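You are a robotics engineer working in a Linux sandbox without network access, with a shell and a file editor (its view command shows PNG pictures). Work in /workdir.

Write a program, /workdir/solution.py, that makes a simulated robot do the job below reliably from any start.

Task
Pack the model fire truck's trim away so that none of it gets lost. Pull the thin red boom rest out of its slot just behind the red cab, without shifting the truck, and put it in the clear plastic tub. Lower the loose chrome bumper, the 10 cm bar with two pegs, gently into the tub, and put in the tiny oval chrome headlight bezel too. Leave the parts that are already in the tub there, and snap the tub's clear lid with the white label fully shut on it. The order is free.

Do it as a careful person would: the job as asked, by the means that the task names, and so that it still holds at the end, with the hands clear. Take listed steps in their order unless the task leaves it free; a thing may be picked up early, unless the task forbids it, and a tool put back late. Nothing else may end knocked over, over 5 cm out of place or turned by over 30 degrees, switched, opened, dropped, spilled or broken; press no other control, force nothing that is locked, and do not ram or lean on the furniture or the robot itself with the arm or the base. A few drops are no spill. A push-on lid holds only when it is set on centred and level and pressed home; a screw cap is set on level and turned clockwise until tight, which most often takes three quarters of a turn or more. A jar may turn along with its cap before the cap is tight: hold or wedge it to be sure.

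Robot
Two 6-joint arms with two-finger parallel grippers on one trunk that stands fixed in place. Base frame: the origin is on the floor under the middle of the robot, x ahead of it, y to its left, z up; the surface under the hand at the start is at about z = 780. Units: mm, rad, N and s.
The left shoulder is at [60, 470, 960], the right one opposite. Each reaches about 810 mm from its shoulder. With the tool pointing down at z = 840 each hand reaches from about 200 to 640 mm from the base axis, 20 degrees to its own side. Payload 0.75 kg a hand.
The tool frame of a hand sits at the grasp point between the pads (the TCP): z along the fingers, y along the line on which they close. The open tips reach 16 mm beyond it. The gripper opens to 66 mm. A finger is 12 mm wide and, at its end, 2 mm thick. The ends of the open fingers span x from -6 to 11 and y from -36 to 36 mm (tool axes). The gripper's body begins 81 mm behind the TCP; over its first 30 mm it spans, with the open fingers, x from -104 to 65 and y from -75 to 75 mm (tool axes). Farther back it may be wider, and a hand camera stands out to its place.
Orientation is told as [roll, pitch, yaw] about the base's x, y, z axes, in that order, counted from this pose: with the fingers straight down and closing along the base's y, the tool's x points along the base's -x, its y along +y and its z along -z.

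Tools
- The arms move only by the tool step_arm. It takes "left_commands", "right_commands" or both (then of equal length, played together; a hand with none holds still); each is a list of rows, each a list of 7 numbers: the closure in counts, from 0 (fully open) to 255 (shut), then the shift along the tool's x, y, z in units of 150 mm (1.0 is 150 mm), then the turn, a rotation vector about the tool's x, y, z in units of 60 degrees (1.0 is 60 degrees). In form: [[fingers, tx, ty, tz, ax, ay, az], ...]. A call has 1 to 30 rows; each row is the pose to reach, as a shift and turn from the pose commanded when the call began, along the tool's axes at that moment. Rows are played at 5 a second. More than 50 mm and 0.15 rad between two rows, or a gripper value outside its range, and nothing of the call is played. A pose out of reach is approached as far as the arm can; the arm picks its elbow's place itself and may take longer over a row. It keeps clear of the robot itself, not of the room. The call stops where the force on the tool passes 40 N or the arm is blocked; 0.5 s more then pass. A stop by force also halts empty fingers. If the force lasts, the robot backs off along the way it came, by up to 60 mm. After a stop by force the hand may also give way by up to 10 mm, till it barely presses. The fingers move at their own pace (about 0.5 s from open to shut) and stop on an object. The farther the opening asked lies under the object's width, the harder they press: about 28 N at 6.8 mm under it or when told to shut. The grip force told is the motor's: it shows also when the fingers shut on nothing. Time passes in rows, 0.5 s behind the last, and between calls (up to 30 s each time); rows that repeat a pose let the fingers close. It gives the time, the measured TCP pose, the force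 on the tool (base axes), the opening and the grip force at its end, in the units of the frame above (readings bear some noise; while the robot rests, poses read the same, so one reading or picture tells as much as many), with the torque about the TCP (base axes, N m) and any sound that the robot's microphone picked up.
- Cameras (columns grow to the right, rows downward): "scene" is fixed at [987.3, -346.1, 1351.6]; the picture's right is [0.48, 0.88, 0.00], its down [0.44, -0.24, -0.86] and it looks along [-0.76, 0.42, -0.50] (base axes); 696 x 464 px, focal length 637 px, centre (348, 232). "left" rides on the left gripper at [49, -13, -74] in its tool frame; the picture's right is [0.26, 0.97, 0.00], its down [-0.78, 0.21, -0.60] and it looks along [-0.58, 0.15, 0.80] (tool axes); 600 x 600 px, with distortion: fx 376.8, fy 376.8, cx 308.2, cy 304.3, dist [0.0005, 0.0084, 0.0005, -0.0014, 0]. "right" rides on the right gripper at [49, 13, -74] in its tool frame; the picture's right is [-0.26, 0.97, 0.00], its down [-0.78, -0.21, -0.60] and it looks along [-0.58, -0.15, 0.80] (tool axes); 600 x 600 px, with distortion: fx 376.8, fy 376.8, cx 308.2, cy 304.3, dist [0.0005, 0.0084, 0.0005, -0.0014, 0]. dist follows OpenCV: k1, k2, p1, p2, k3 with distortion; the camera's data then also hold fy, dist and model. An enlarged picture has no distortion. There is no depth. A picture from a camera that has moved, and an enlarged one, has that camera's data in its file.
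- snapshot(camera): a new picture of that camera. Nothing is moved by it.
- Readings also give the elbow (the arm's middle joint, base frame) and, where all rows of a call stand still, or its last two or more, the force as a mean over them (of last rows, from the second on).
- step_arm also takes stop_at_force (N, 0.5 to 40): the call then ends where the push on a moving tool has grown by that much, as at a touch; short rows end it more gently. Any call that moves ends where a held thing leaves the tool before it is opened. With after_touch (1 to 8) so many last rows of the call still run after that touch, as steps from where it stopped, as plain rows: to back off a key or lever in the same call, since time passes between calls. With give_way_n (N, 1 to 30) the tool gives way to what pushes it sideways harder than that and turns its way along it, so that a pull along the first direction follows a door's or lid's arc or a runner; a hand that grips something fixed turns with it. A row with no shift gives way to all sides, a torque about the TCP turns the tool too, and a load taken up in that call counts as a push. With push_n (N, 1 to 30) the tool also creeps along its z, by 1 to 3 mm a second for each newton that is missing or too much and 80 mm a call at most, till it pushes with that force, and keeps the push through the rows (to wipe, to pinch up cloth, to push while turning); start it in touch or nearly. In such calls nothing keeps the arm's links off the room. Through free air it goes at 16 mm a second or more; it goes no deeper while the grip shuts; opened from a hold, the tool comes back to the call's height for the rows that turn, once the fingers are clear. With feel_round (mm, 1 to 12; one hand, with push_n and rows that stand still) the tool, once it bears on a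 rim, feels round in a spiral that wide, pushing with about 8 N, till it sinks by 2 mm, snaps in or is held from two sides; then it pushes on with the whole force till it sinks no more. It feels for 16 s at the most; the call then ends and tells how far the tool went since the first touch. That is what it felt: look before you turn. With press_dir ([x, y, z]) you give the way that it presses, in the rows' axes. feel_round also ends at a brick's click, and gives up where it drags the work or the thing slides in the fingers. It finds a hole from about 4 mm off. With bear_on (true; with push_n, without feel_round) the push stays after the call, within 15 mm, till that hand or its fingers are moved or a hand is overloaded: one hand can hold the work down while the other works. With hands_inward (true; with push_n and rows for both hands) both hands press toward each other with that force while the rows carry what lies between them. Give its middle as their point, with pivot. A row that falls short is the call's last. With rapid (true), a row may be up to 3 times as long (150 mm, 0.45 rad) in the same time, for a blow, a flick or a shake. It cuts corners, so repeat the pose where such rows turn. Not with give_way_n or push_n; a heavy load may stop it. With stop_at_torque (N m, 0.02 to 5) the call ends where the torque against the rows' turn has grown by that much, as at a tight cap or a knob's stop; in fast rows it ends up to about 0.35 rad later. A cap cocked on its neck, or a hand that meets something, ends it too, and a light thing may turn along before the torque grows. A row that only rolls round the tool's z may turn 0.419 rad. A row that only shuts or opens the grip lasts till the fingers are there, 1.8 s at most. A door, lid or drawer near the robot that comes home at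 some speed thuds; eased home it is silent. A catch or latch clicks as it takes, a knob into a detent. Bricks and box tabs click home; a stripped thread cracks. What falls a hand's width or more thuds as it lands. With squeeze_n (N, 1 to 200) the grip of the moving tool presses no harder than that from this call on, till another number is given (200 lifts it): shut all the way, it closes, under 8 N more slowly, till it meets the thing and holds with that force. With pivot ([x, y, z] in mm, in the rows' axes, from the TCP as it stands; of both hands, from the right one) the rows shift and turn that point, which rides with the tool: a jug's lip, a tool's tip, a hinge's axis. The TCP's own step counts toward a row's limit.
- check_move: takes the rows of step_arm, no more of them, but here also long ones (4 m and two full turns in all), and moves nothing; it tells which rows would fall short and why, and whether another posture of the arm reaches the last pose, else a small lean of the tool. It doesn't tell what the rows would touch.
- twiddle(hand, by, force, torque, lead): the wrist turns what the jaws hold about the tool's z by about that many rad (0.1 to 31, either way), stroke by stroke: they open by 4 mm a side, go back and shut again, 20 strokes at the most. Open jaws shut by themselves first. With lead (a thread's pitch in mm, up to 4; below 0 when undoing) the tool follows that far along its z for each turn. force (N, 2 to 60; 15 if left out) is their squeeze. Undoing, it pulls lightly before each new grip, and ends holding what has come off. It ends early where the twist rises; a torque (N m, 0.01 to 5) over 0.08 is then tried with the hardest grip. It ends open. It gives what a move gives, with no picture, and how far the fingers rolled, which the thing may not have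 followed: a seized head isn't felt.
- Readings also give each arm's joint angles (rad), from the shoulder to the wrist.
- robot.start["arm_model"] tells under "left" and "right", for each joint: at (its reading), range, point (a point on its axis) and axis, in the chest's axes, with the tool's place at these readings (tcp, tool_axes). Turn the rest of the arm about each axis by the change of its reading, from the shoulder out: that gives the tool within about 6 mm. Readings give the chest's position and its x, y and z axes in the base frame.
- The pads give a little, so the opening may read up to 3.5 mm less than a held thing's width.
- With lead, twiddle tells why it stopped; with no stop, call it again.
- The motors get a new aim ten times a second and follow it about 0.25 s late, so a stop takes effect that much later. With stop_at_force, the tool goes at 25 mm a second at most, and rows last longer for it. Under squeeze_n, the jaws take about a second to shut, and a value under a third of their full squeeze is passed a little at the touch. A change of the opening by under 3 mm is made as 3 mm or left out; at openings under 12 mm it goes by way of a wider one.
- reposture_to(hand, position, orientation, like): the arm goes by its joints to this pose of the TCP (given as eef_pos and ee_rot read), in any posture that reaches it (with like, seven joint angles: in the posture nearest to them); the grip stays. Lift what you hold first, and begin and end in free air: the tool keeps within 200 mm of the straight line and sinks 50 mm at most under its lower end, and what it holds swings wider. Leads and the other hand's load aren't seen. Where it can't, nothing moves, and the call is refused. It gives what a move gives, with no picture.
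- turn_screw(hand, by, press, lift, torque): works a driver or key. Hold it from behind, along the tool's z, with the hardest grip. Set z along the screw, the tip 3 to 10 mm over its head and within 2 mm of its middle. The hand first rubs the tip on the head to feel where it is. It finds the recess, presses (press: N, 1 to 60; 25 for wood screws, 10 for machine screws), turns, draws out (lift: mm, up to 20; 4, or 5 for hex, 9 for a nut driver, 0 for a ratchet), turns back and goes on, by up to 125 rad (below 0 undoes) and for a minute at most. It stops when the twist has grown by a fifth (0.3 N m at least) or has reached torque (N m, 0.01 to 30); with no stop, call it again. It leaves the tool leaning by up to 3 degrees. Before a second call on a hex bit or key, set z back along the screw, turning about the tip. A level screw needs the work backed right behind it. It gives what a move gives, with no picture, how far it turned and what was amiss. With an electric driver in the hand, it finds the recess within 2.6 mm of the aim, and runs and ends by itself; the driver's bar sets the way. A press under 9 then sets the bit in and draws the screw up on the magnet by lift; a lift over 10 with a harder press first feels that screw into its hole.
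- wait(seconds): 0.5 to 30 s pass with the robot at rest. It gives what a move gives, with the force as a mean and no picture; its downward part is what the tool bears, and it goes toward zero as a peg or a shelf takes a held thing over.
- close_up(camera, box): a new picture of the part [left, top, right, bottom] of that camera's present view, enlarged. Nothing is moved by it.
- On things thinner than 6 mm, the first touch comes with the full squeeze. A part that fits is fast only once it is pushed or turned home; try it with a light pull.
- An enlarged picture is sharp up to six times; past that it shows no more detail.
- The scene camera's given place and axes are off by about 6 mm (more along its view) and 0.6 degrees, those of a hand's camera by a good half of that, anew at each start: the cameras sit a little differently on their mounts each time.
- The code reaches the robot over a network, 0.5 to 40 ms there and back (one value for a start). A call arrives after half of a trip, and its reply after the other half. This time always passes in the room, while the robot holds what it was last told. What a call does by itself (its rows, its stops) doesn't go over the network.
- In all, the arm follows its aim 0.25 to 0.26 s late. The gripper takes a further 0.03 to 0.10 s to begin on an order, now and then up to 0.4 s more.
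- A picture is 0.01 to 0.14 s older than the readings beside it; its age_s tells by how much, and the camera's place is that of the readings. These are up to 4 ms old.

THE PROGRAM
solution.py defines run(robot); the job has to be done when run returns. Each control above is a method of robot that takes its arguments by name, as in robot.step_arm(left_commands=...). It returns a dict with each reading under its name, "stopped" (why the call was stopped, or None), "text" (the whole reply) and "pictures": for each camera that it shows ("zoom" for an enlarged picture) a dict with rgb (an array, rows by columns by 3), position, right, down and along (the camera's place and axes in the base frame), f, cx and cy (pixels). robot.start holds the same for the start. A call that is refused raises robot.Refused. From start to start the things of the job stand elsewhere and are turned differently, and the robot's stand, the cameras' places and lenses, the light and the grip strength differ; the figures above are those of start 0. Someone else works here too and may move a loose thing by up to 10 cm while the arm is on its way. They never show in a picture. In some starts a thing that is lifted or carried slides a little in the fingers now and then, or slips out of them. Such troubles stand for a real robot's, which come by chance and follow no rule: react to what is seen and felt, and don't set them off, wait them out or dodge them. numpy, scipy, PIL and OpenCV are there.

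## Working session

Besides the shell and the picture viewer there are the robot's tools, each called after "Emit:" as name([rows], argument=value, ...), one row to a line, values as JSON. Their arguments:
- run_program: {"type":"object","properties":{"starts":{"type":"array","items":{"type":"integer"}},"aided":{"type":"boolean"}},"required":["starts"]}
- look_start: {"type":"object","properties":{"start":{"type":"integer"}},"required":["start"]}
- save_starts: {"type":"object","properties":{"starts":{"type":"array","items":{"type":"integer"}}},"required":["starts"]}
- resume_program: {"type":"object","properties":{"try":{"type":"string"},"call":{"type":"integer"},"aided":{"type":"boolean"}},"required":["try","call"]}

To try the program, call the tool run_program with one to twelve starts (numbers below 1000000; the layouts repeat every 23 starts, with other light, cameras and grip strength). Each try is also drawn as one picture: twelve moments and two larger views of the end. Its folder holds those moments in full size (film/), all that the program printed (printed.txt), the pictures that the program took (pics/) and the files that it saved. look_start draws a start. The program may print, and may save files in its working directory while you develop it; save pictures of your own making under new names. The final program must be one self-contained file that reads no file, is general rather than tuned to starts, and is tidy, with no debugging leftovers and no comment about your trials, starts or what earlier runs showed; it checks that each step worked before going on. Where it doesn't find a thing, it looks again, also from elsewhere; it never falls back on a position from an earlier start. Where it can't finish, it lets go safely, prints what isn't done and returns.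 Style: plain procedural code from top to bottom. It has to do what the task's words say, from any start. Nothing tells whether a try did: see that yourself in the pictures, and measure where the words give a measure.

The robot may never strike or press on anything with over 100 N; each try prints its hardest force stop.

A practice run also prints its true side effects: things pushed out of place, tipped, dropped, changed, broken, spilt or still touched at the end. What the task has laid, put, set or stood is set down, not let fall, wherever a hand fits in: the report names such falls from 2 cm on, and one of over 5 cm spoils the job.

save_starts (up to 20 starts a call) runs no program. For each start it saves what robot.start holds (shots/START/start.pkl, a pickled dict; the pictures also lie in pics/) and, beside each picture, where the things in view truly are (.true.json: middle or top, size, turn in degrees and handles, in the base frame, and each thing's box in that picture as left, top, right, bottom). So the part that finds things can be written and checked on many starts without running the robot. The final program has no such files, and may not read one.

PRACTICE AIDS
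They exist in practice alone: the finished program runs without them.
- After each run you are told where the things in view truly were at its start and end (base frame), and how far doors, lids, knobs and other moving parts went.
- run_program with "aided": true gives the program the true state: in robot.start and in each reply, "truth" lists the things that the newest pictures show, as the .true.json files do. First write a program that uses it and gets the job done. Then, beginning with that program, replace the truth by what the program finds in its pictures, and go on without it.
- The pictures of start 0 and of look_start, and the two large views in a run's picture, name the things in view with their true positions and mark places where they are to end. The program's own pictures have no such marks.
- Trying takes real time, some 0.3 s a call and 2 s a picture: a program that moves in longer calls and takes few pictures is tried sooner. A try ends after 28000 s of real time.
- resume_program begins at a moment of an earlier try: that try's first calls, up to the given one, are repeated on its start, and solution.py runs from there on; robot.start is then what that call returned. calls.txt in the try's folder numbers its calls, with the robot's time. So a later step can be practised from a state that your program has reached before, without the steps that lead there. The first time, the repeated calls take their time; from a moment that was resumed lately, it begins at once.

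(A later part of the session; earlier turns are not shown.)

```bash
cd /workdir; cat src/10_geom.py src/20_view.py src/25_hand.py src/30_rim.py
```

```text
from itertools import product
from types import SimpleNamespace

import cv2
import numpy as np
from scipy import fft, ndimage
from scipy.optimize import least_squares
from scipy.spatial.transform import Rotation

# ---------------------------------------------------------------- geometry
# Lengths are in mm and angles in rad. A pose is a 4 x 4 matrix in the base frame.

DEG = np.pi / 180
UP = np.array([0.0, 0.0, 1.0])
TABLE = 780.0
CRUISING = 930.0                # height of the TCP at which the hand clears all that is on the table
TOOL_DOWN = np.diag([-1.0, 1.0, -1.0])
TIP = 16.0                      # fingertips beyond the TCP
PADS = np.array([3.0, 0.0, TIP])  # middle of the fingertips in the tool frame
FULL_OPENING = 66.0
SHOULDER = {"left": np.array([60.0, 470.0, 960.0]), "right": np.array([60.0, -470.0, 960.0])}
OTHER = {"left": "right", "right": "left"}
UPPER_ARM, FOREARM, HAND_LENGTH, ELBOW_OFFSET = 305.8, 299.9, 199.6, 0.1962


def rot_x(a):
    c, s = np.cos(a), np.sin(a)
    return np.array([[1, 0, 0], [0, c, -s], [0, s, c]])


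def rot_y(a):
    c, s = np.cos(a), np.sin(a)
    return np.array([[c, 0, s], [0, 1, 0], [-s, 0, c]])


def rot_z(a):
    c, s = np.cos(a), np.sin(a)
    return np.array([[c, -s, 0], [s, c, 0], [0, 0, 1]])


def rot_of(vector):
    return cv2.Rodrigues(np.asarray(vector, float))[0]


def vector_of(rotation):
    axis = (rotation - rotation.T)[(2, 0, 1), (1, 2, 0)] / 2
    sine = np.linalg.norm(axis)
    return axis * np.arctan2(sine, (np.trace(rotation) - 1) / 2) / max(sine, 1e-12)


def unit(v):
    return v / np.linalg.norm(v, axis=-1, keepdims=True)


def wrap(a, period=2 * np.pi):
    return (a + period / 2) % period - period / 2


def pose(rotation, position):
    result = np.eye(4)
    result[:3, :3], result[:3, 3] = rotation, position
    return result


def flat_pose(x, y, yaw, z=TABLE):
    return pose(rot_z(yaw), (x, y, z))


def inverse(frame):
    return pose(frame[:3, :3].T, -frame[:3, :3].T @ frame[:3, 3])


def apply(frame, points):
    return np.asarray(points, float) @ frame[:3, :3].T + frame[:3, 3]


def shifted(frame, shift):
    return pose(frame[:3, :3], frame[:3, 3] + shift)


def nudged(frame, change):
    """The pose turned about its own origin by change[:3] and shifted by change[3:] (base axes)."""
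    return pose(rot_of(change[:3]) @ frame[:3, :3], frame[:3, 3] + change[3:6])


def difference(a, b):
    """The change that nudges pose b into pose a."""
    return np.r_[vector_of(a[:3, :3] @ b[:3, :3].T), a[:3, 3] - b[:3, 3]]


def yaw_of(frame):
    return np.arctan2(frame[1, 0], frame[0, 0])


def tilt_of(frame):
    return np.arccos(np.clip(frame[2, 2], -1, 1))


def forward_kinematics(hand, q):
    waist = rot_z(q[0])
    forearm = waist @ rot_y(q[1] + q[2])
    tool = forearm @ rot_z(q[3]) @ rot_y(q[4]) @ rot_z(q[5])
    elbow = SHOULDER[hand] + (waist @ rot_y(q[1] + ELBOW_OFFSET))[:, 2] * UPPER_ARM
    return pose(tool, elbow + forearm[:, 2] * FOREARM + tool[:, 2] * HAND_LENGTH)


def wrist_of(hand, tool):
    """The wrist's place as seen from the shoulder."""
    return tool[:3, 3] - tool[:3, 2] * HAND_LENGTH - SHOULDER[hand]


def inverse_kinematics(hand, tool):
    wrist = wrist_of(hand, tool)
    span = min(np.linalg.norm(wrist), UPPER_ARM + FOREARM - 0.3)
    lean = np.arctan2(np.hypot(wrist[0], wrist[1]), wrist[2])
    above = np.arccos(np.clip((UPPER_ARM ** 2 + span ** 2 - FOREARM ** 2) / (2 * UPPER_ARM * span), -1, 1))
    below = np.arccos(np.clip((FOREARM ** 2 + span ** 2 - UPPER_ARM ** 2) / (2 * FOREARM * span), -1, 1))
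    waist, shoulder = np.arctan2(wrist[1], wrist[0]), lean - above - ELBOW_OFFSET
    rest = (rot_z(waist) @ rot_y(lean + below)).T @ tool[:3, :3]
    return np.array([waist, shoulder, lean + below - shoulder, np.arctan2(rest[1, 2], rest[0, 2]),
                     np.arccos(np.clip(rest[2, 2], -1, 1)), np.arctan2(rest[2, 1], -rest[2, 0])])


def true_tool(arm, q):
    """Where the tool is at these joint readings; arm.errors holds the joints' offsets and the shoulder's shift."""
    return shifted(forward_kinematics(arm.hand, q + arm.errors[:6]), arm.errors[6:])


def joints_for(arm, tool):
    return inverse_kinematics(arm.hand, shifted(tool, -arm.errors[6:])) - arm.errors[:6]


def reachable(arm, tool, span=590.0):
    """Whether the arm reaches this pose with room to spare in every joint."""
    q = joints_for(arm, tool)
    read = np.linalg.norm(wrist_of(arm.hand, forward_kinematics(arm.hand, q)))
    return bool(250 < np.linalg.norm(wrist_of(arm.hand, tool)) < 602 and read < span and q[1] < 1.15
                and abs(q[3]) < 1.9 and 0.3 < q[4] < 2.08 and abs(q[5]) < 2.85)


# ---------------------------------------------------------------- pictures

def nominal_mount(hand):
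    """The hand camera's pose in the tool frame, as drawn."""
    side = 1 if hand == "right" else -1
    axes = np.array([[-0.2559 * side, 0.9667, 0.0], [-0.7758, -0.2055 * side, -0.5966],
                     [-0.5769, -0.1521 * side, 0.8026]])
    return pose(Rotation.from_matrix(axes.T).as_matrix(), (48.6, 12.95 * side, -74.5))


def plain_view(picture):
    """A picture with its lens and the camera's place as told."""
    axes = Rotation.from_matrix(np.array([picture["right"], picture["down"], picture["along"]]).T)
    dist = picture.get("dist")
    return SimpleNamespace(rgb=np.ascontiguousarray(picture["rgb"]), shade=np.array(picture["rgb"], np.float32),
                           focal=np.array([picture["f"], picture.get("fy") or picture["f"]]),
                           centre=np.array([picture["cx"], picture["cy"]]),
                           dist=np.zeros(5) if dist is None else np.asarray(dist, float),
                           camera=pose(axes.as_matrix(), picture["position"]))


def view_of(arm, picture):
    """A hand's picture, with the joint readings behind it and the fingers' opening."""
    view = plain_view(picture)
    view.arm, view.opening, view.shade = arm, arm.opening, None
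    view.q = inverse_kinematics(arm.hand, view.camera @ inverse(nominal_mount(arm.hand)))
    return renewed(view)


def renewed(view):
    """The view with its camera's place worked out from what is now known of the arm."""
    view.camera = true_tool(view.arm, view.q) @ view.arm.mount
    return view


def to_pixels(view, points):
    """Pixels of points given in the camera's own frame."""
    depth = np.maximum(points[..., 2], 1.0)
    x, y = np.clip(points[..., 0] / depth, -1.5, 1.5), np.clip(points[..., 1] / depth, -1.5, 1.5)
    k1, k2, p1, p2, k3 = view.dist
    r2 = x * x + y * y
    gain = 1 + r2 * (k1 + r2 * (k2 + r2 * k3))
    bent = np.stack([x * gain + 2 * p1 * x * y + p2 * (r2 + 2 * x * x),
                     y * gain + p1 * (r2 + 2 * y * y) + 2 * p2 * x * y], -1)
    return bent * view.focal + view.centre


def project(view, points):
    return to_pixels(view, apply(inverse(view.camera), points))


def sample(image, pixels):
    """The image's values at these pixels (an array of rows by columns by 2); NaN outside it."""
    return cv2.remap(image, pixels.astype(np.float32), None, cv2.INTER_LINEAR,
                     borderMode=cv2.BORDER_CONSTANT, borderValue=(np.nan,) * 4)


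def clear_of_fingers(view):
    """The picture as floats, with NaN where the hand's own fingers are."""
    if view.shade is None:
        hidden = np.zeros(view.rgb.shape[:2], np.uint8)
        for side in (1, -1):
            for piece in (FINGER_HULL[:8], FINGER_HULL[4:]):
                corners = (piece + (0, view.opening / 2, 0)) * (1, side, 1)
                pixels = to_pixels(view, apply(inverse(view.arm.mount), corners))
                cv2.fillConvexPoly(hidden, cv2.convexHull(pixels.astype(np.int32)), 1)
        hidden = cv2.dilate(hidden, np.ones((7, 7), np.uint8)) > 0
        view.shade = np.where(hidden[..., None], np.nan, view.rgb).astype(np.float32)
    return view.shade


def plan_grid(frame, half, step):
    """A grid of points in a frame's x-y plane: columns run along its x, rows along its y."""
    x, y = np.meshgrid(np.arange(-half[0], half[0] + step / 2, step), np.arange(-half[1], half[1] + step / 2, step))
    return apply(frame, np.stack([x, y, np.zeros_like(x)], -1))


def plan_picture(view, grid):
    """What the picture shows at the grid's points, smoothed so that a coarse grid misses no line."""
    step = np.linalg.norm(grid[0, 1] - grid[0, 0])
    nearest = np.linalg.norm(grid[::8, ::8] - view.camera[:3, 3], axis=-1).min()
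    blur = 0.4 * step * view.focal[0] / nearest
    image = clear_of_fingers(view)
    return sample(cv2.GaussianBlur(image, (0, 0), blur) if blur > 0.6 else image, project(view, grid))


def across_line(view, frame, points, tangents):
    """Pixels of a line's points (given in frame) and the unit normals to the line's picture."""
    to_camera = inverse(view.camera) @ frame
    pixels = to_pixels(view, apply(to_camera, points))
    along = unit(to_pixels(view, apply(to_camera, points + 0.1 * tangents)) - pixels + 1e-12)
    return pixels, along[:, ::-1] * (1, -1)


def find_across(image, pixels, normals, reach, order, width=1.0):
    """Seeks a rising edge (order 1) or a bright line (order 2) along each normal.

    Gives the pixels found and their strengths, 0 where there is none within reach."""
    margin = int(8 * width + 4)
    offsets = np.arange(-round(2 * reach) - margin, round(2 * reach) + margin + 1) / 2
    lines = pixels[:, None] + offsets[:, None] * normals[:, None]
    along = (normals[:, ::-1] * (1, -1))[:, None]
    profile = np.mean([sample(image, lines + k * along) for k in (-2, -1, 0, 1, 2)], 0)
    seen = np.isfinite(profile[:, margin // 2:-(margin // 2)]).all(1)
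    profile = np.nan_to_num(profile - np.nan_to_num(profile[:, [len(offsets) // 2]]))
    response = ndimage.gaussian_filter1d(profile, 2 * width, axis=1, order=order)[:, margin:-margin]
    response *= (2 * width) ** order * (1 if order == 1 else -1)
    best = response.argmax(1)
    inner = np.clip(best, 1, response.shape[1] - 2)
    before, peak, after = (response[np.arange(len(best)), inner + k] for k in (-1, 0, 1))
    fine = np.clip(0.5 * (before - after) / np.minimum(before - 2 * peak + after, -1e-9), -1, 1)
    found = pixels + (offsets[margin + inner] + fine / 2)[:, None] * normals
    return found, np.where(seen & (best == inner), np.maximum(peak, 0), 0.0), seen


def settle_pose(frame, misfit, prior, scale, rounds=4):
    """Robust Gauss-Newton fit of a pose; gives the pose and the misfit's information matrix."""
    steps = np.diag([1e-4] * 3 + [1e-2] * 3)
    for _ in range(rounds):
        errors, pulls = misfit(frame), prior(frame)
        trials = [nudged(frame, step) for step in steps]
        slopes = np.stack([misfit(t) - errors for t in trials], 1) / steps.diagonal()
        springs = np.stack([prior(t) - pulls for t in trials], 1) / steps.diagonal()
        weights = 1 / (scale ** 2 + errors ** 2) / 4
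        information = slopes.T @ (slopes * weights[:, None])
        frame = nudged(frame, -np.linalg.solve(information + springs.T @ springs,
                                               slopes.T @ (weights * errors) + springs.T @ pulls))
    return frame, information


# ---------------------------------------------------------------- where the hand truly is

# Corners that enclose a finger, from its tip back to its root (tool frame, y from its inner face).
FINGER_HULL = np.array([(x, y, z) for z, xs, thick in ((16.4, (-2.2, 8.2), 1.8), (-30, (-12.5, 19.5), 17.5),
                                                       (-55, (-24, 29), 27)) for x in xs for y in (0, thick)], float)

BODY = np.array([(x, y, z) for x in np.linspace(-104, 65, 8) for y in np.linspace(-75, 75, 7) for z in (-81, -111)])


def hand_points(opening):
    """Points on the outside of the fingers and of the gripper's body (tool frame)."""
    tip, middle, root = FINGER_HULL.reshape(3, 4, 3)
    rings = ([tip + share * (middle - tip) for share in np.linspace(0, 1, 13)]
             + [middle + share * (root - middle) for share in (0.25, 0.5, 0.75, 1.0)])
    finger = np.vstack(rings) + (0, opening / 2, 0)
    return np.vstack([finger, finger * (1, -1, 1), BODY])


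def finger_edges(hand, opening):
    """Points and tangents of the fingers' outline as the hand's camera sees it (tool frame)."""
    points, tangents = [], []
    for side, far_x, top in ((1, -5.8, (16.4, 13.6)), (-1, -9.2, (16.6, 12.3))):
        side *= 1 if hand == "right" else -1
        outer, inner, far = (8.0, 1.6, 16.2), (8.0, 0, 16.2), (-2.0, 0, 16.2)
        for start, end, count in (((*top, -20), outer, 14), (inner, far, 6), (far, (far_x, 0, -20), 14)):
            start, end = ((np.array(p) + (0, opening / 2, 0)) * (1, side, 1) for p in (start, end))
            points.append(start + np.linspace(0.15, 0.85, count)[:, None] * (end - start))
            tangents.append(np.tile(-side * unit(end - start), (count, 1)))
    return np.vstack(points), np.vstack(tangents)


def calibrate_mount(view):
    """Finds how the camera sits on the hand from the open fingers' outline. Tells whether it did."""
    arm = view.arm
    image = np.minimum(view.rgb.max(2), 150).astype(np.float32) / 100
    points, tangents = finger_edges(arm.hand, view.opening)
    drawn = nominal_mount(arm.hand)
    mount, spread = drawn, np.array([0.3 * DEG] * 3 + [3.0] * 3)
    for reach in (34, 20, 10, 5, 3):
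        pixels, normals = across_line(view, view.camera @ inverse(mount), points, tangents)
        found, strength, _ = find_across(image, pixels, normals, reach, 1)
        good = strength > 0.08

        def misfit(trial):
            return ((to_pixels(view, apply(inverse(trial), points)) - found) * normals).sum(1)[good]

        mount, _ = settle_pose(mount, misfit, lambda trial: difference(trial, drawn) / spread, reach / 6)
    if np.sum(np.abs(misfit(mount)) < 1.0) < 0.75 * len(points):
        return False
    arm.mount = mount
    view.camera, view.shade = true_tool(arm, view.q) @ mount, None
    return True


# ---------------------------------------------------------------- the clear tub and its lid
# Both show as pale lines on the wood: rounded rectangles of (half length, half width,
# corner radius, height). Their frames lie in their undersides, with x along the length.

TUB_RIM, TUB_FLOOR = (91.0, 63.1, 49.2, 49.2), (81.9, 54.0, 40.2, 1.0)
LID_PANEL, LID_CREST = (85.1, 57.2, 43.4, 1.0), (88.1, 60.2, 46.5, 7.0)
LABEL = np.array([(-48.9, -43.3), (-45.3, -45.0), (-41.8, -45.1), (-15.1, -40.7), (17.3, -38.3), (25.3, -38.2),
                  (51.5, -40.0), (56.1, -39.7), (59.8, -38.0), (62.0, -35.7), (63.3, -32.7), (63.7, -30.3),
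                  (61.7, 11.0), (61.0, 15.4), (59.5, 17.7), (57.9, 19.2), (55.7, 20.2), (53.0, 20.5),
                  (-34.0, 16.5), (-37.2, 16.0), (-40.5, 13.7), (-42.3, 9.7), (-47.7, -18.2), (-52.2, -33.0),
                  (-52.5, -37.0), (-51.5, -40.4)])
HALF_TURN = flat_pose(0, 0, np.pi, 0)


def along_polygon(corners, height, count=160):
    """Evenly spread points on a closed polygon, and their tangents."""
    ring = np.vstack([corners, corners[:1]])
    run = np.r_[0, np.cumsum(np.linalg.norm(np.diff(ring, axis=0), axis=1))]
    at = np.arange(count) * run[-1] / count
    before, points, after = (np.c_[np.interp((at + k) % run[-1], run, ring[:, 0]),
                                   np.interp((at + k) % run[-1], run, ring[:, 1]), np.full(count, height)]
                             for k in (-1, 0, 1))
    return points, unit(after - before)


def outline(shape, count=160):
    """Evenly spread points on a rounded rectangle, anticlockwise, and their tangents."""
    length, width, radius, height = shape
    turn = (np.arange(4)[:, None] + np.linspace(0, 1, 40)).ravel() * np.pi / 2
    corners = np.repeat([(1, 1), (-1, 1), (-1, -1), (1, -1)], 40, 0) * (length - radius, width - radius)
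    return along_polygon(corners + radius * np.c_[np.cos(turn), np.sin(turn)], height, count)


def depth_inside(shape, points):
    """How far points (in the shape's frame) lie inside a rounded rectangle; below 0 outside."""
    beyond = np.abs(points[..., :2]) - (shape[0] - shape[2], shape[1] - shape[2])
    return shape[2] - np.linalg.norm(np.maximum(beyond, 0), axis=-1) - np.minimum(beyond.max(-1), 0)


def paleness(image):
    return np.log(image[..., 2] + 20)


def ring_candidates(view, shape, centre, half, count=3):
    """Flat poses at which a ring of this shape best follows the picture's pale lines."""
    grid = plan_grid(flat_pose(*centre[:2], 0, centre[2] + shape[3]), half, 1.0)
    pale = paleness(plan_picture(view, grid))
    xx, yy, xy = (ndimage.gaussian_filter(pale, 1.3, order=o, truncate=3.5) for o in ((0, 2), (2, 0), (1, 1)))
    lines = np.nan_to_num((xx - yy) + 2j * xy) * (np.nan_to_num(xx + yy) < 0)
    lines /= np.hypot(np.abs(lines), 0.02)
    lines = (cv2.GaussianBlur(lines.real, (0, 0), 2.2) + 1j * cv2.GaussianBlur(lines.imag, (0, 0), 2.2))[::2, ::2]
    size = [fft.next_fast_len(n + 52) for n in lines.shape]
    spectrum = fft.fft2(lines.astype(np.complex64), size)
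    points, tangents = outline(shape, 240)
    best, best_yaw = np.full(lines.shape, -np.inf), np.zeros(lines.shape)
    for yaw in np.arange(0, 180, 7.5) * DEG:
        heading = np.exp(2j * (np.arctan2(tangents[:, 1], tangents[:, 0]) + yaw))
        for scale in (0.95, 1.0, 1.05):
            cells = np.round(points @ rot_z(yaw).T * scale / 2).astype(int)
            stencil = np.zeros(size, np.complex64)
            np.add.at(stencil, (cells[:, 1], cells[:, 0]), heading)
            score = fft.ifft2(spectrum * np.conj(fft.fft2(stencil))).real[:lines.shape[0], :lines.shape[1]]
            best_yaw[score > best] = yaw
            best = np.maximum(best, score)
    found = []
    for _ in range(count):
        row, column = np.unravel_index(best.argmax(), best.shape)
        found.append(flat_pose(*grid[2 * row, 2 * column, :2], best_yaw[row, column], centre[2]))
        best[max(row - 5, 0):row + 6, max(column - 5, 0):column + 6] = -np.inf
    return found


def pale_line(shape):
    return (*outline(shape), 2, 0.012)


def fit_lines(view, guess, stages, slack):
    """Fits a pose to the picture's lines, from wide searches to narrow ones.

    A stage is (lines, reach in mm), and a line is (points, tangents, order, least strength).
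    slack is how far the pose may be from the guess (tilt, turn, sideways, height). Gives the
    pose, the share of each last line that the picture bears out, and the share in view."""
    pale = paleness(clear_of_fingers(view))
    spread = np.array([slack[0], slack[0], slack[1], slack[2], slack[2], slack[3]])
    frame = guess
    for lines, reach in stages:
        per_mm = view.focal[0] / np.linalg.norm(frame[:3, 3] - view.camera[:3, 3])
        width, reach = max(0.9, 0.5 * per_mm), max(1.5, reach * per_mm)
        points, targets, normals, counts = [], [], [], []
        for ring, tangents, order, least in lines:
            pixels, across = across_line(view, frame, ring, tangents)
            found, strength, seen = find_across(pale, pixels, across, reach, order, width)
            good = strength > least
            points.append(ring[good]), targets.append(found[good]), normals.append(across[good])
            counts.append((good.sum(), seen.sum()))
        points, targets, normals = np.vstack(points), np.vstack(targets), np.vstack(normals)
        if len(points) < 25:
            return SimpleNamespace(pose=guess, support=np.zeros(len(stages[-1][0])), in_view=0.0, information=None)

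        def misfit(trial):
            return ((project(view, apply(trial, points)) - targets) * normals).sum(1)

        frame, information = settle_pose(frame, misfit, lambda trial: difference(trial, guess) / spread,
                                         max(0.3, reach / 5))
    close = np.split(np.abs(misfit(frame)) < 0.5 * width + 0.1, np.cumsum([c[0] for c in counts])[:-1])
    return SimpleNamespace(pose=frame, information=information, in_view=np.mean([c[1] for c in counts]) / 160,
                           support=np.array([c.sum() / max(n[1], 40) for c, n in zip(close, counts)]))


LOOSE = (3 * DEG, 10 * DEG, 15.0, 12.0)
ANYHOW = (20 * DEG, 10 * DEG, 15.0, 20.0)
LYING = (0.4 * DEG, 10 * DEG, 15.0, 1.0)
FIXED = (0.2 * DEG, 0.2 * DEG, 0.3, 0.3)


def fit_tub(view, guess, slack=LOOSE, reach=8.0):
    rim = [pale_line(TUB_RIM)]
    both = rim + [pale_line(TUB_FLOOR)]
    stages = [(rim, reach), (rim, reach / 2), (rim, 2.0), (both, 3.0), (both, 1.5), (both, 1.0)]
    return fit_lines(view, guess, stages, slack)


def fit_lid(view, guess, slack=LOOSE, reach=10.0):
    label = [(*along_polygon(LABEL, 1.0), 1, 0.04)]
    both = label + [pale_line(LID_PANEL)]
    stages = [(label, reach), (label, reach / 2), (label, 2.5), (label, 1.5), (both, 2.0), (both, 1.3), (both, 1.0)]
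    return fit_lines(view, guess, stages, slack)
```

```bash
cd /workdir; cat src/40_move.py src/50_calib.py
```

```text
# ---------------------------------------------------------------- moving

# Friction makes each joint trail its aim by this much, against the way it last went.
FRICTION = np.array([2.0, 19.0, 7.0, 1.2, 3.5, 3.5]) * 1e-3
STIFFNESS = np.array([43.0, 265.0, 227.0, 10.4, 37.0, 10.4]) * 1e3     # N mm per rad
RUN_UP = 34.0
SMALL_TURN = np.array([0.7, 1.5, 2.5, 2.0, 2.0, 3.0]) * 1e-3


def new_arm(robot, hand):
    arm = SimpleNamespace(robot=robot, hand=hand, mount=nominal_mount(hand), mount_known=False,
                          errors=np.zeros(9), way=np.zeros(6), grip=0.0, load=None, snaps=0)
    take_readings(arm, robot.start)
    arm.aim = forward_kinematics(hand, arm.q)
    return arm


def take_readings(arm, reply):
    turn = Rotation.from_euler("xyz", reply[arm.hand + "_ee_rot"]).as_matrix()
    arm.q = inverse_kinematics(arm.hand, pose(turn @ TOOL_DOWN, reply[arm.hand + "_eef_pos"]))
    arm.opening = float(reply[arm.hand + "_grip_width"])
    arm.force = np.array(reply[arm.hand + "_wrist_force"], float)
    arm.reply = reply


def tool_now(arm):
    return true_tool(arm, arm.q)


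def aim_for(arm, q, way):
    """The aim that holds the joints at q when each has come this way (-1 to 1)."""
    sag = np.array([0.0, 3 - 17 * np.sin(q[1] + ELBOW_OFFSET), 0.0, 0.0, 0.0, 0.0]) * 1e-3
    return forward_kinematics(arm.hand, q + sag + way * FRICTION)


def play(arm, aims, **options):
    """Sends the arm's aim through these poses in one call. Gives the reason for a stop, if any."""
    rows = []
    for aim in aims:
        step = inverse(arm.aim) @ aim
        rows.append([arm.grip, *(step[:3, 3] / 150).tolist(), *(vector_of(step[:3, :3]) / (60 * DEG)).tolist()])
    reply = arm.robot.step_arm(**{arm.hand + "_commands": rows}, **options)
    take_readings(arm, reply)
    arm.snaps += any(line.startswith("heard") and "snap" in line for line in reply["text"].splitlines())
    arm.aim = aims[-1]
    if reply["stopped"]:
        arm.way = np.zeros(6)
        arm.aim = aim_for(arm, arm.q, arm.way)
    return reply["stopped"]


def joint_path(arm, q, goal, step):
    """Joint readings from q along a straight line of the TCP; the wrist rolls the way its range allows."""
    start, last = true_tool(arm, q), joints_for(arm, goal)
    shift = goal[:3, 3] - start[:3, 3]
    count = int(np.ceil(max(np.linalg.norm(shift) / step, np.abs(last - q).max() / (step / 250), 1)))
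    path = []
    for share in np.arange(1, count + 1) / count:
        pointing = unit((1 - share) * start[:3, 2] + share * goal[:3, 2])
        across = unit(np.cross((1, 0, 0) if abs(pointing[0]) < 0.8 else (0, 1, 0), pointing))
        between = joints_for(arm, pose(np.c_[np.cross(across, pointing), across, pointing], start[:3, 3] + share * shift))
        path.append(np.r_[between[:5], q[5] + share * (last[5] - q[5])])
    return path


def move(arm, *goals, step=35.0, rest=1, free=True, **options):
    """Moves the TCP straight through true poses at `step` mm a row, leading each joint by its friction.

    After a move that ends in free air, the readings tell anew where the arm's aim lies."""
    path = [arm.q]
    for goal in goals:
        path += joint_path(arm, path[-1], goal, step)
    aims, run = [arm.aim], np.zeros(6)
    for turn, q in zip(np.diff(path, axis=0), path[1:]):
        arm.way = np.clip(arm.way + turn / SMALL_TURN, -1, 1)
        run = np.where(run * turn > 0, run, 0) + turn
        last = aims[-1]
        change = difference(aim_for(arm, q, arm.way), last)
        pieces = int(max(np.linalg.norm(change[:3]) / 0.14, np.linalg.norm(change[3:]) / min(47, step + 5))) + 1
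        aims += [nudged(last, change * k / pieces) for k in range(1, pieces + 1)]
    aims = aims[1:] + aims[-1:] * rest
    for first in range(0, len(aims), 21):
        stopped = play(arm, aims[first:first + 21], **options)
        if stopped:
            return stopped
    if free:
        within = (inverse_kinematics(arm.hand, arm.aim) - inverse_kinematics(arm.hand, aim_for(arm, arm.q, 0))) / FRICTION
        arm.way = np.where(np.abs(run) > 4 * SMALL_TURN, arm.way, np.clip(within, -1, 1))
        arm.aim = aim_for(arm, arm.q, arm.way)
    return None


def outward_and_down(arm, goal):
    """A way in on which waist, shoulder and elbow all keep turning, so that none of them sticks."""
    return rot_z(bearing(arm, goal[:3, 3])) @ unit(np.array([0.62, 0.16, -0.77]))


def fingers_off(arm, goal):
    return apply(goal, PADS) - apply(tool_now(arm), PADS)


def nudge(arm, shift, step=5.0, rest=2, **options):
    """Shifts the aim as it stands, which keeps the lag of a move that goes on the same way."""
    count = int(np.linalg.norm(shift) / step) + 1
    return play(arm, [shifted(arm.aim, shift * min(k / count, 1)) for k in range(1, count + rest + 1)], **options)


def arrive(arm, goal, way=None, within=1.2, tries=3, short=0.0):
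    """Brings the fingertips to a pose in ever shorter steps. Tells whether they came near enough.

    A surface may hold them up by `short` mm."""
    way = outward_and_down(arm, goal) if way is None else way
    for _ in range(tries):
        if (move(arm, shifted(goal, -RUN_UP * way), step=25) or move(arm, shifted(goal, -20 * way), step=5, rest=2)
                or any(nudge(arm, share * fingers_off(arm, goal)) for share in (0.45, 0.55, 1.0))):
            return False
        off = fingers_off(arm, goal)
        miss = np.linalg.norm(off + np.clip(-off[2], 0, short) * UP)
        if miss < within:
            break
    return bool(miss < within + 1.5)


def bear_down(arm, q, force, rows=4):
    """Leans the fingertips straight down on what they touch at q, by loading each joint for that force alone."""
    heights = [apply(forward_kinematics(arm.hand, q + 1e-4 * turn), PADS)[2] for turn in np.vstack([np.zeros(6), np.eye(6)])]
    turns = -force * (np.array(heights[1:]) - heights[0]) / 1e-4 / STIFFNESS
    arm.way = np.clip(turns / (4 * SMALL_TURN), -1, 1)
    start = arm.aim
    change = difference(aim_for(arm, q + turns, arm.way), start)
    return play(arm, [nudged(start, change * min(k / rows, 1)) for k in range(1, rows + 3)])


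def set_fingers(arm, opening, rows=4, **options):
    arm.grip = float(np.clip(255 * (1 - opening / FULL_OPENING), 0, 255))
    play(arm, [arm.aim] * rows, **options)


def travel(arm, goal, height=CRUISING, **options):
    """Goes to a pose by way of this height, unless it is close by. Gives the reason for a stop, if any."""
    now = tool_now(arm)
    far = np.linalg.norm(goal[:2, 3] - now[:2, 3]) > 25 or np.linalg.norm(difference(goal, now)[:3]) > 25 * DEG
    over = [shifted(end, (height - end[2, 3]) * UP) for end in (now, goal) if far and end[2, 3] < height - 5]
    return move(arm, *over, goal, rest=2, **options)


def park(arm):
    """Takes the hand out of the other's way; with something in it, no higher than it has to."""
    height = CRUISING - 30 if arm.load else 1020
    travel(arm, pose(TOOL_DOWN, (330, SHOULDER[arm.hand][1], height)), min(height, CRUISING))


def snapshot(arm):
    view = view_of(arm, arm.robot.snapshot(camera=arm.hand)["pictures"][arm.hand])
    if not arm.mount_known and arm.opening > FULL_OPENING - 2:
        arm.mount_known = calibrate_mount(view)
    return view


def box_round(view, point, half):
    """The part of a picture that shows what lies within `half` mm of a point."""
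    shape = np.array(view.rgb.shape[1::-1])
    size = np.clip(half * view.focal[0] / apply(inverse(view.camera), point)[2], 50, 0.47 * shape.min())
    middle = np.clip(project(view, point), size, shape - size)
    return [int(round(edge)) for edge in (*(middle - size), *(middle + size))]


def close_up(view, point, half):
    """An enlarged picture of a point's surroundings, by the same hand at the same place."""
    arm = view.arm
    return view_of(arm, arm.robot.close_up(camera=arm.hand, box=box_round(view, point, half))["pictures"]["zoom"])


def from_afar(robot, point, half):
    """An enlarged picture of a point's surroundings by the fixed camera."""
    box = box_round(plain_view(robot.start["pictures"]["scene"]), point, half)
    return plain_view(robot.close_up(camera="scene", box=box)["pictures"]["zoom"])


def tool_at(tip, yaw, lean=0.0, toward=0.0):
    """The tool pose with the fingertips at `tip`, closing across `yaw`, and pointing `lean` off straight down."""
    rotation = rot_z(toward) @ rot_y(-lean) @ rot_z(yaw - toward) @ TOOL_DOWN
    return pose(rotation, tip - rotation @ PADS)


def tool_looking_at(arm, target, distance, yaw, slant, pixel=(0.0, -0.3)):
    """The tool pose whose camera sees the target from that far, slanted from straight down.

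    The target shows at `pixel` (in focal lengths from the centre), clear of the fingers."""
    sight = arm.mount[:3, :3] @ unit(np.array([*pixel, 1.0]))
    rotation = rot_z(yaw) @ rot_y(np.arctan2(-sight[0], sight[2]) - slant) @ TOOL_DOWN
    return pose(rotation, target - rotation @ (arm.mount[:3, 3] + distance * sight))


def bearing(arm, point):
    return np.arctan2(*(point[:2] - SHOULDER[arm.hand][:2])[::-1])


def viewpoint(arm, target, distance, yaw=0.0, slant=15 * DEG, lowest=CRUISING - TIP):
    """A pose within reach, with the whole hand above `lowest`, that shows the target about as wished; or None."""
    wishes = [(abs(turn) / 40 + abs(lean) / 15 + farther / 40, turn * DEG, lean * DEG, farther)
              for turn in range(-180, 180, 20) for lean in (-10, 0, 10, 20, 30) for farther in (0, 25, 50, 90)]
    for _, turn, lean, farther in sorted(wishes):
        tool = tool_looking_at(arm, target, distance + farther, yaw + turn, slant + lean)
        if (tool[0, 3] > 250 and tool[2, 2] < -0.75 and reachable(arm, tool, 580)
                and apply(tool, hand_points(FULL_OPENING))[:, 2].min() > lowest):
            return tool
    return None


# ---------------------------------------------------------------- finding the tub and the lid

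FIT = {"tub": fit_tub, "lid": fit_lid}


def seek_ring(view, name, centre, half=(150, 150), slack=LOOSE):
    """The fit of the tub or the lid round this place and at about its height, or None."""
    guesses = ring_candidates(view, TUB_RIM if name == "tub" else LID_CREST, centre, half)
    if name == "lid":
        guesses += [guess @ HALF_TURN for guess in guesses]
    best = max((FIT[name](view, guess, slack) for guess in guesses), key=lambda fit: fit.support.min())
    if best.support.min() > 0.3:
        best = max(best, FIT[name](view, best.pose, slack, 4.0), key=lambda fit: fit.support.min())
    return best if best.support.min() > 0.5 and best.in_view > 0.4 else None


def levelled(frame, z=TABLE):
    return flat_pose(frame[0, 3], frame[1, 3], yaw_of(frame), z)


# ---------------------------------------------------------------- calibration
# The joints read a few degrees off. The tub and the lid lie level on the table and look the
# same from everywhere, which gives those errors away.

# For each arm: six joint offsets, the shoulder's shift and the camera's turn about the fingertips.
ERROR_SPREAD = np.r_[np.array([1.0, 1.0, 1.0, 3.0, 2.0, 3.0]) * DEG, 2.0, 2.0, 2.0, [0.35 * DEG] * 3]


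def sighting_of(view, name, fit):
    model = np.diag([0.25 * DEG, 0.25 * DEG, 0.15 * DEG, 0.6, 0.6, 0.5]) ** 2
    spread = model + np.linalg.inv(fit.information + 1e-3 * np.eye(6))
    return SimpleNamespace(view=view, hand=view.arm.hand, name=name, seen=view.arm.mount @ inverse(view.camera) @ fit.pose,
                           weight=np.linalg.cholesky(np.linalg.inv(spread)).T, support=fit.support.min())


def camera_turn(errors):
    turn = rot_of(errors[9:])
    return pose(turn, PADS - turn @ PADS)


def solve_errors(sightings, spells):
    """Fits both arms' errors and one resting place for each spell; spells[i] names that of sighting i."""
    names = sorted(set(spells))

    def errors_in(values):
        return {"left": values[:12] * ERROR_SPREAD, "right": values[12:24] * ERROR_SPREAD}

    def placed(errors):
        turns = {hand: camera_turn(errors[hand]) for hand in errors}
        return [true_tool(SimpleNamespace(hand=s.hand, errors=errors[s.hand][:9]), s.view.q) @ turns[s.hand] @ s.seen
                for s in sightings]

    def misfit(values):
        places = dict(zip(names, values[24:].reshape(-1, 3)))
        rows = []
        for s, spell, frame in zip(sightings, spells, placed(errors_in(values))):
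            x, y, yaw = places[spell]
            rows.append(s.weight @ (-frame[1, 2], frame[0, 2], wrap(yaw_of(frame) - yaw, np.pi), *(frame[:3, 3] - (x, y, TABLE))))
        return np.r_[np.ravel(rows), values[:24]]

    firsts = [placed(errors_in(np.zeros(24)))[spells.index(name)] for name in names]
    values = np.r_[np.zeros(24), np.ravel([(f[0, 3], f[1, 3], yaw_of(f)) for f in firsts])]
    for loss, scale in (("soft_l1", 4.0), ("cauchy", 2.5)):
        result = least_squares(misfit, values, loss=loss, f_scale=scale, x_scale="jac", max_nfev=15, ftol=1e-3)
        values = result.x
    return SimpleNamespace(errors=errors_in(values), cost=result.cost,
                           places=[flat_pose(*values[24:].reshape(-1, 3)[names.index(spell)]) for spell in spells],
                           agrees=np.linalg.norm(result.fun[:-24].reshape(-1, 6), axis=1) < 5.0)


def fit_errors(sightings):
    """The best account of the sightings, allowing that a thing was moved between two of them."""
    best = solve_errors(sightings, [(s.name, 0) for s in sightings])
    for name in ("tub", "lid"):
        own = [i for i, s in enumerate(sightings) if s.name == name]
        if np.sum(~best.agrees[own]) > 1:
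            for cut in own[1:]:
                other = solve_errors(sightings, [(s.name, int(s.name == name and i >= cut)) for i, s in enumerate(sightings)])
                other.cost += 8.0
                best = min(best, other, key=lambda account: account.cost)
    return best


def settle_errors(world):
    """Gives the arms the errors that their sightings tell, fitting each picture anew with them."""
    for last in (False, True):
        account = fit_errors(world.sightings)
        for hand, arm in world.arms.items():
            arm.errors, arm.mount = account.errors[hand][:9], camera_turn(account.errors[hand]) @ arm.mount
        for i, (s, place) in enumerate(zip(world.sightings, account.places)):
            s.seen = camera_turn(account.errors[s.hand]) @ s.seen
            again = None if last else FIT[s.name](renewed(s.view), place, reach=4.0)
            if again and again.support.min() > s.support:
                world.sightings[i] = sighting_of(s.view, s.name, again)
            world.places[s.name] = levelled(true_tool(s.view.arm, s.view.q) @ world.sightings[i].seen)
    hands = [s.hand for s, agrees in zip(world.sightings, account.agrees) if agrees]
    return account.agrees.mean() > 0.7 and all(hands.count(hand) >= 4 for hand in world.arms)


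def note_rings(world, view, centre, half):
    """Notes the tub and the lid where this picture shows them."""
    for name in FIT:
        fit = seek_ring(view, name, centre, half)
        if fit:
            world.places[name] = levelled(fit.pose)
            if view.arm.mount_known and fit.in_view > 0.6:
                world.sightings.append(sighting_of(view, name, fit))


def make_way(world, arm):
    other = world.arms[OTHER[arm.hand]]
    if abs(tool_now(other)[1, 3] - SHOULDER[other.hand][1]) > 60:
        park(other)


def look_from(world, arm, tool):
    """Clears the other hand away, goes to this pose and takes a picture past the open fingers."""
    make_way(world, arm)
    travel(arm, tool)
    if arm.opening < FULL_OPENING - 2:
        set_fingers(arm, FULL_OPENING)
    return snapshot(arm)


def survey(world, yaw=0.0, x=370.0):
    """Pictures of the whole table top in front of the robot."""
    views = []
    for hand, side in (("left", 1), ("right", -1)):
        for y in (360, 200, 40):
            target = np.array([x, side * y, TABLE])
            tool = viewpoint(world.arms[hand], target, 340, yaw, 10 * DEG)
            if tool is not None and not world.arms[hand].load:
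                views.append(look_from(world, world.arms[hand], tool))
                note_rings(world, views[-1], target, (190, 260))
    world.views = views


def calibrate(world):
    """Looks at the tub and the lid from all round with both hands. Tells whether the arms' errors are known."""
    for first_turn in (0, 30, -30):
        for arm in world.arms.values():
            for turn, slant, distance in ((-110, 10, 240), (-50, 42, 270), (0, 5, 240), (50, 42, 270), (110, 10, 240)):
                nearest = min(world.places, key=lambda name: abs(world.places[name][1, 3] - SHOULDER[arm.hand][1]))
                target = world.places[nearest if slant > 20 or turn == 0 else "tub"][:3, 3]
                tool = viewpoint(arm, target + 15 * UP, distance, bearing(arm, target) + (first_turn + turn) * DEG, slant * DEG)
                if tool is not None:
                    note_rings(world, look_from(world, arm, tool), target, (210, 260))
        if world.sightings and settle_errors(world):
            return True
    return False
```

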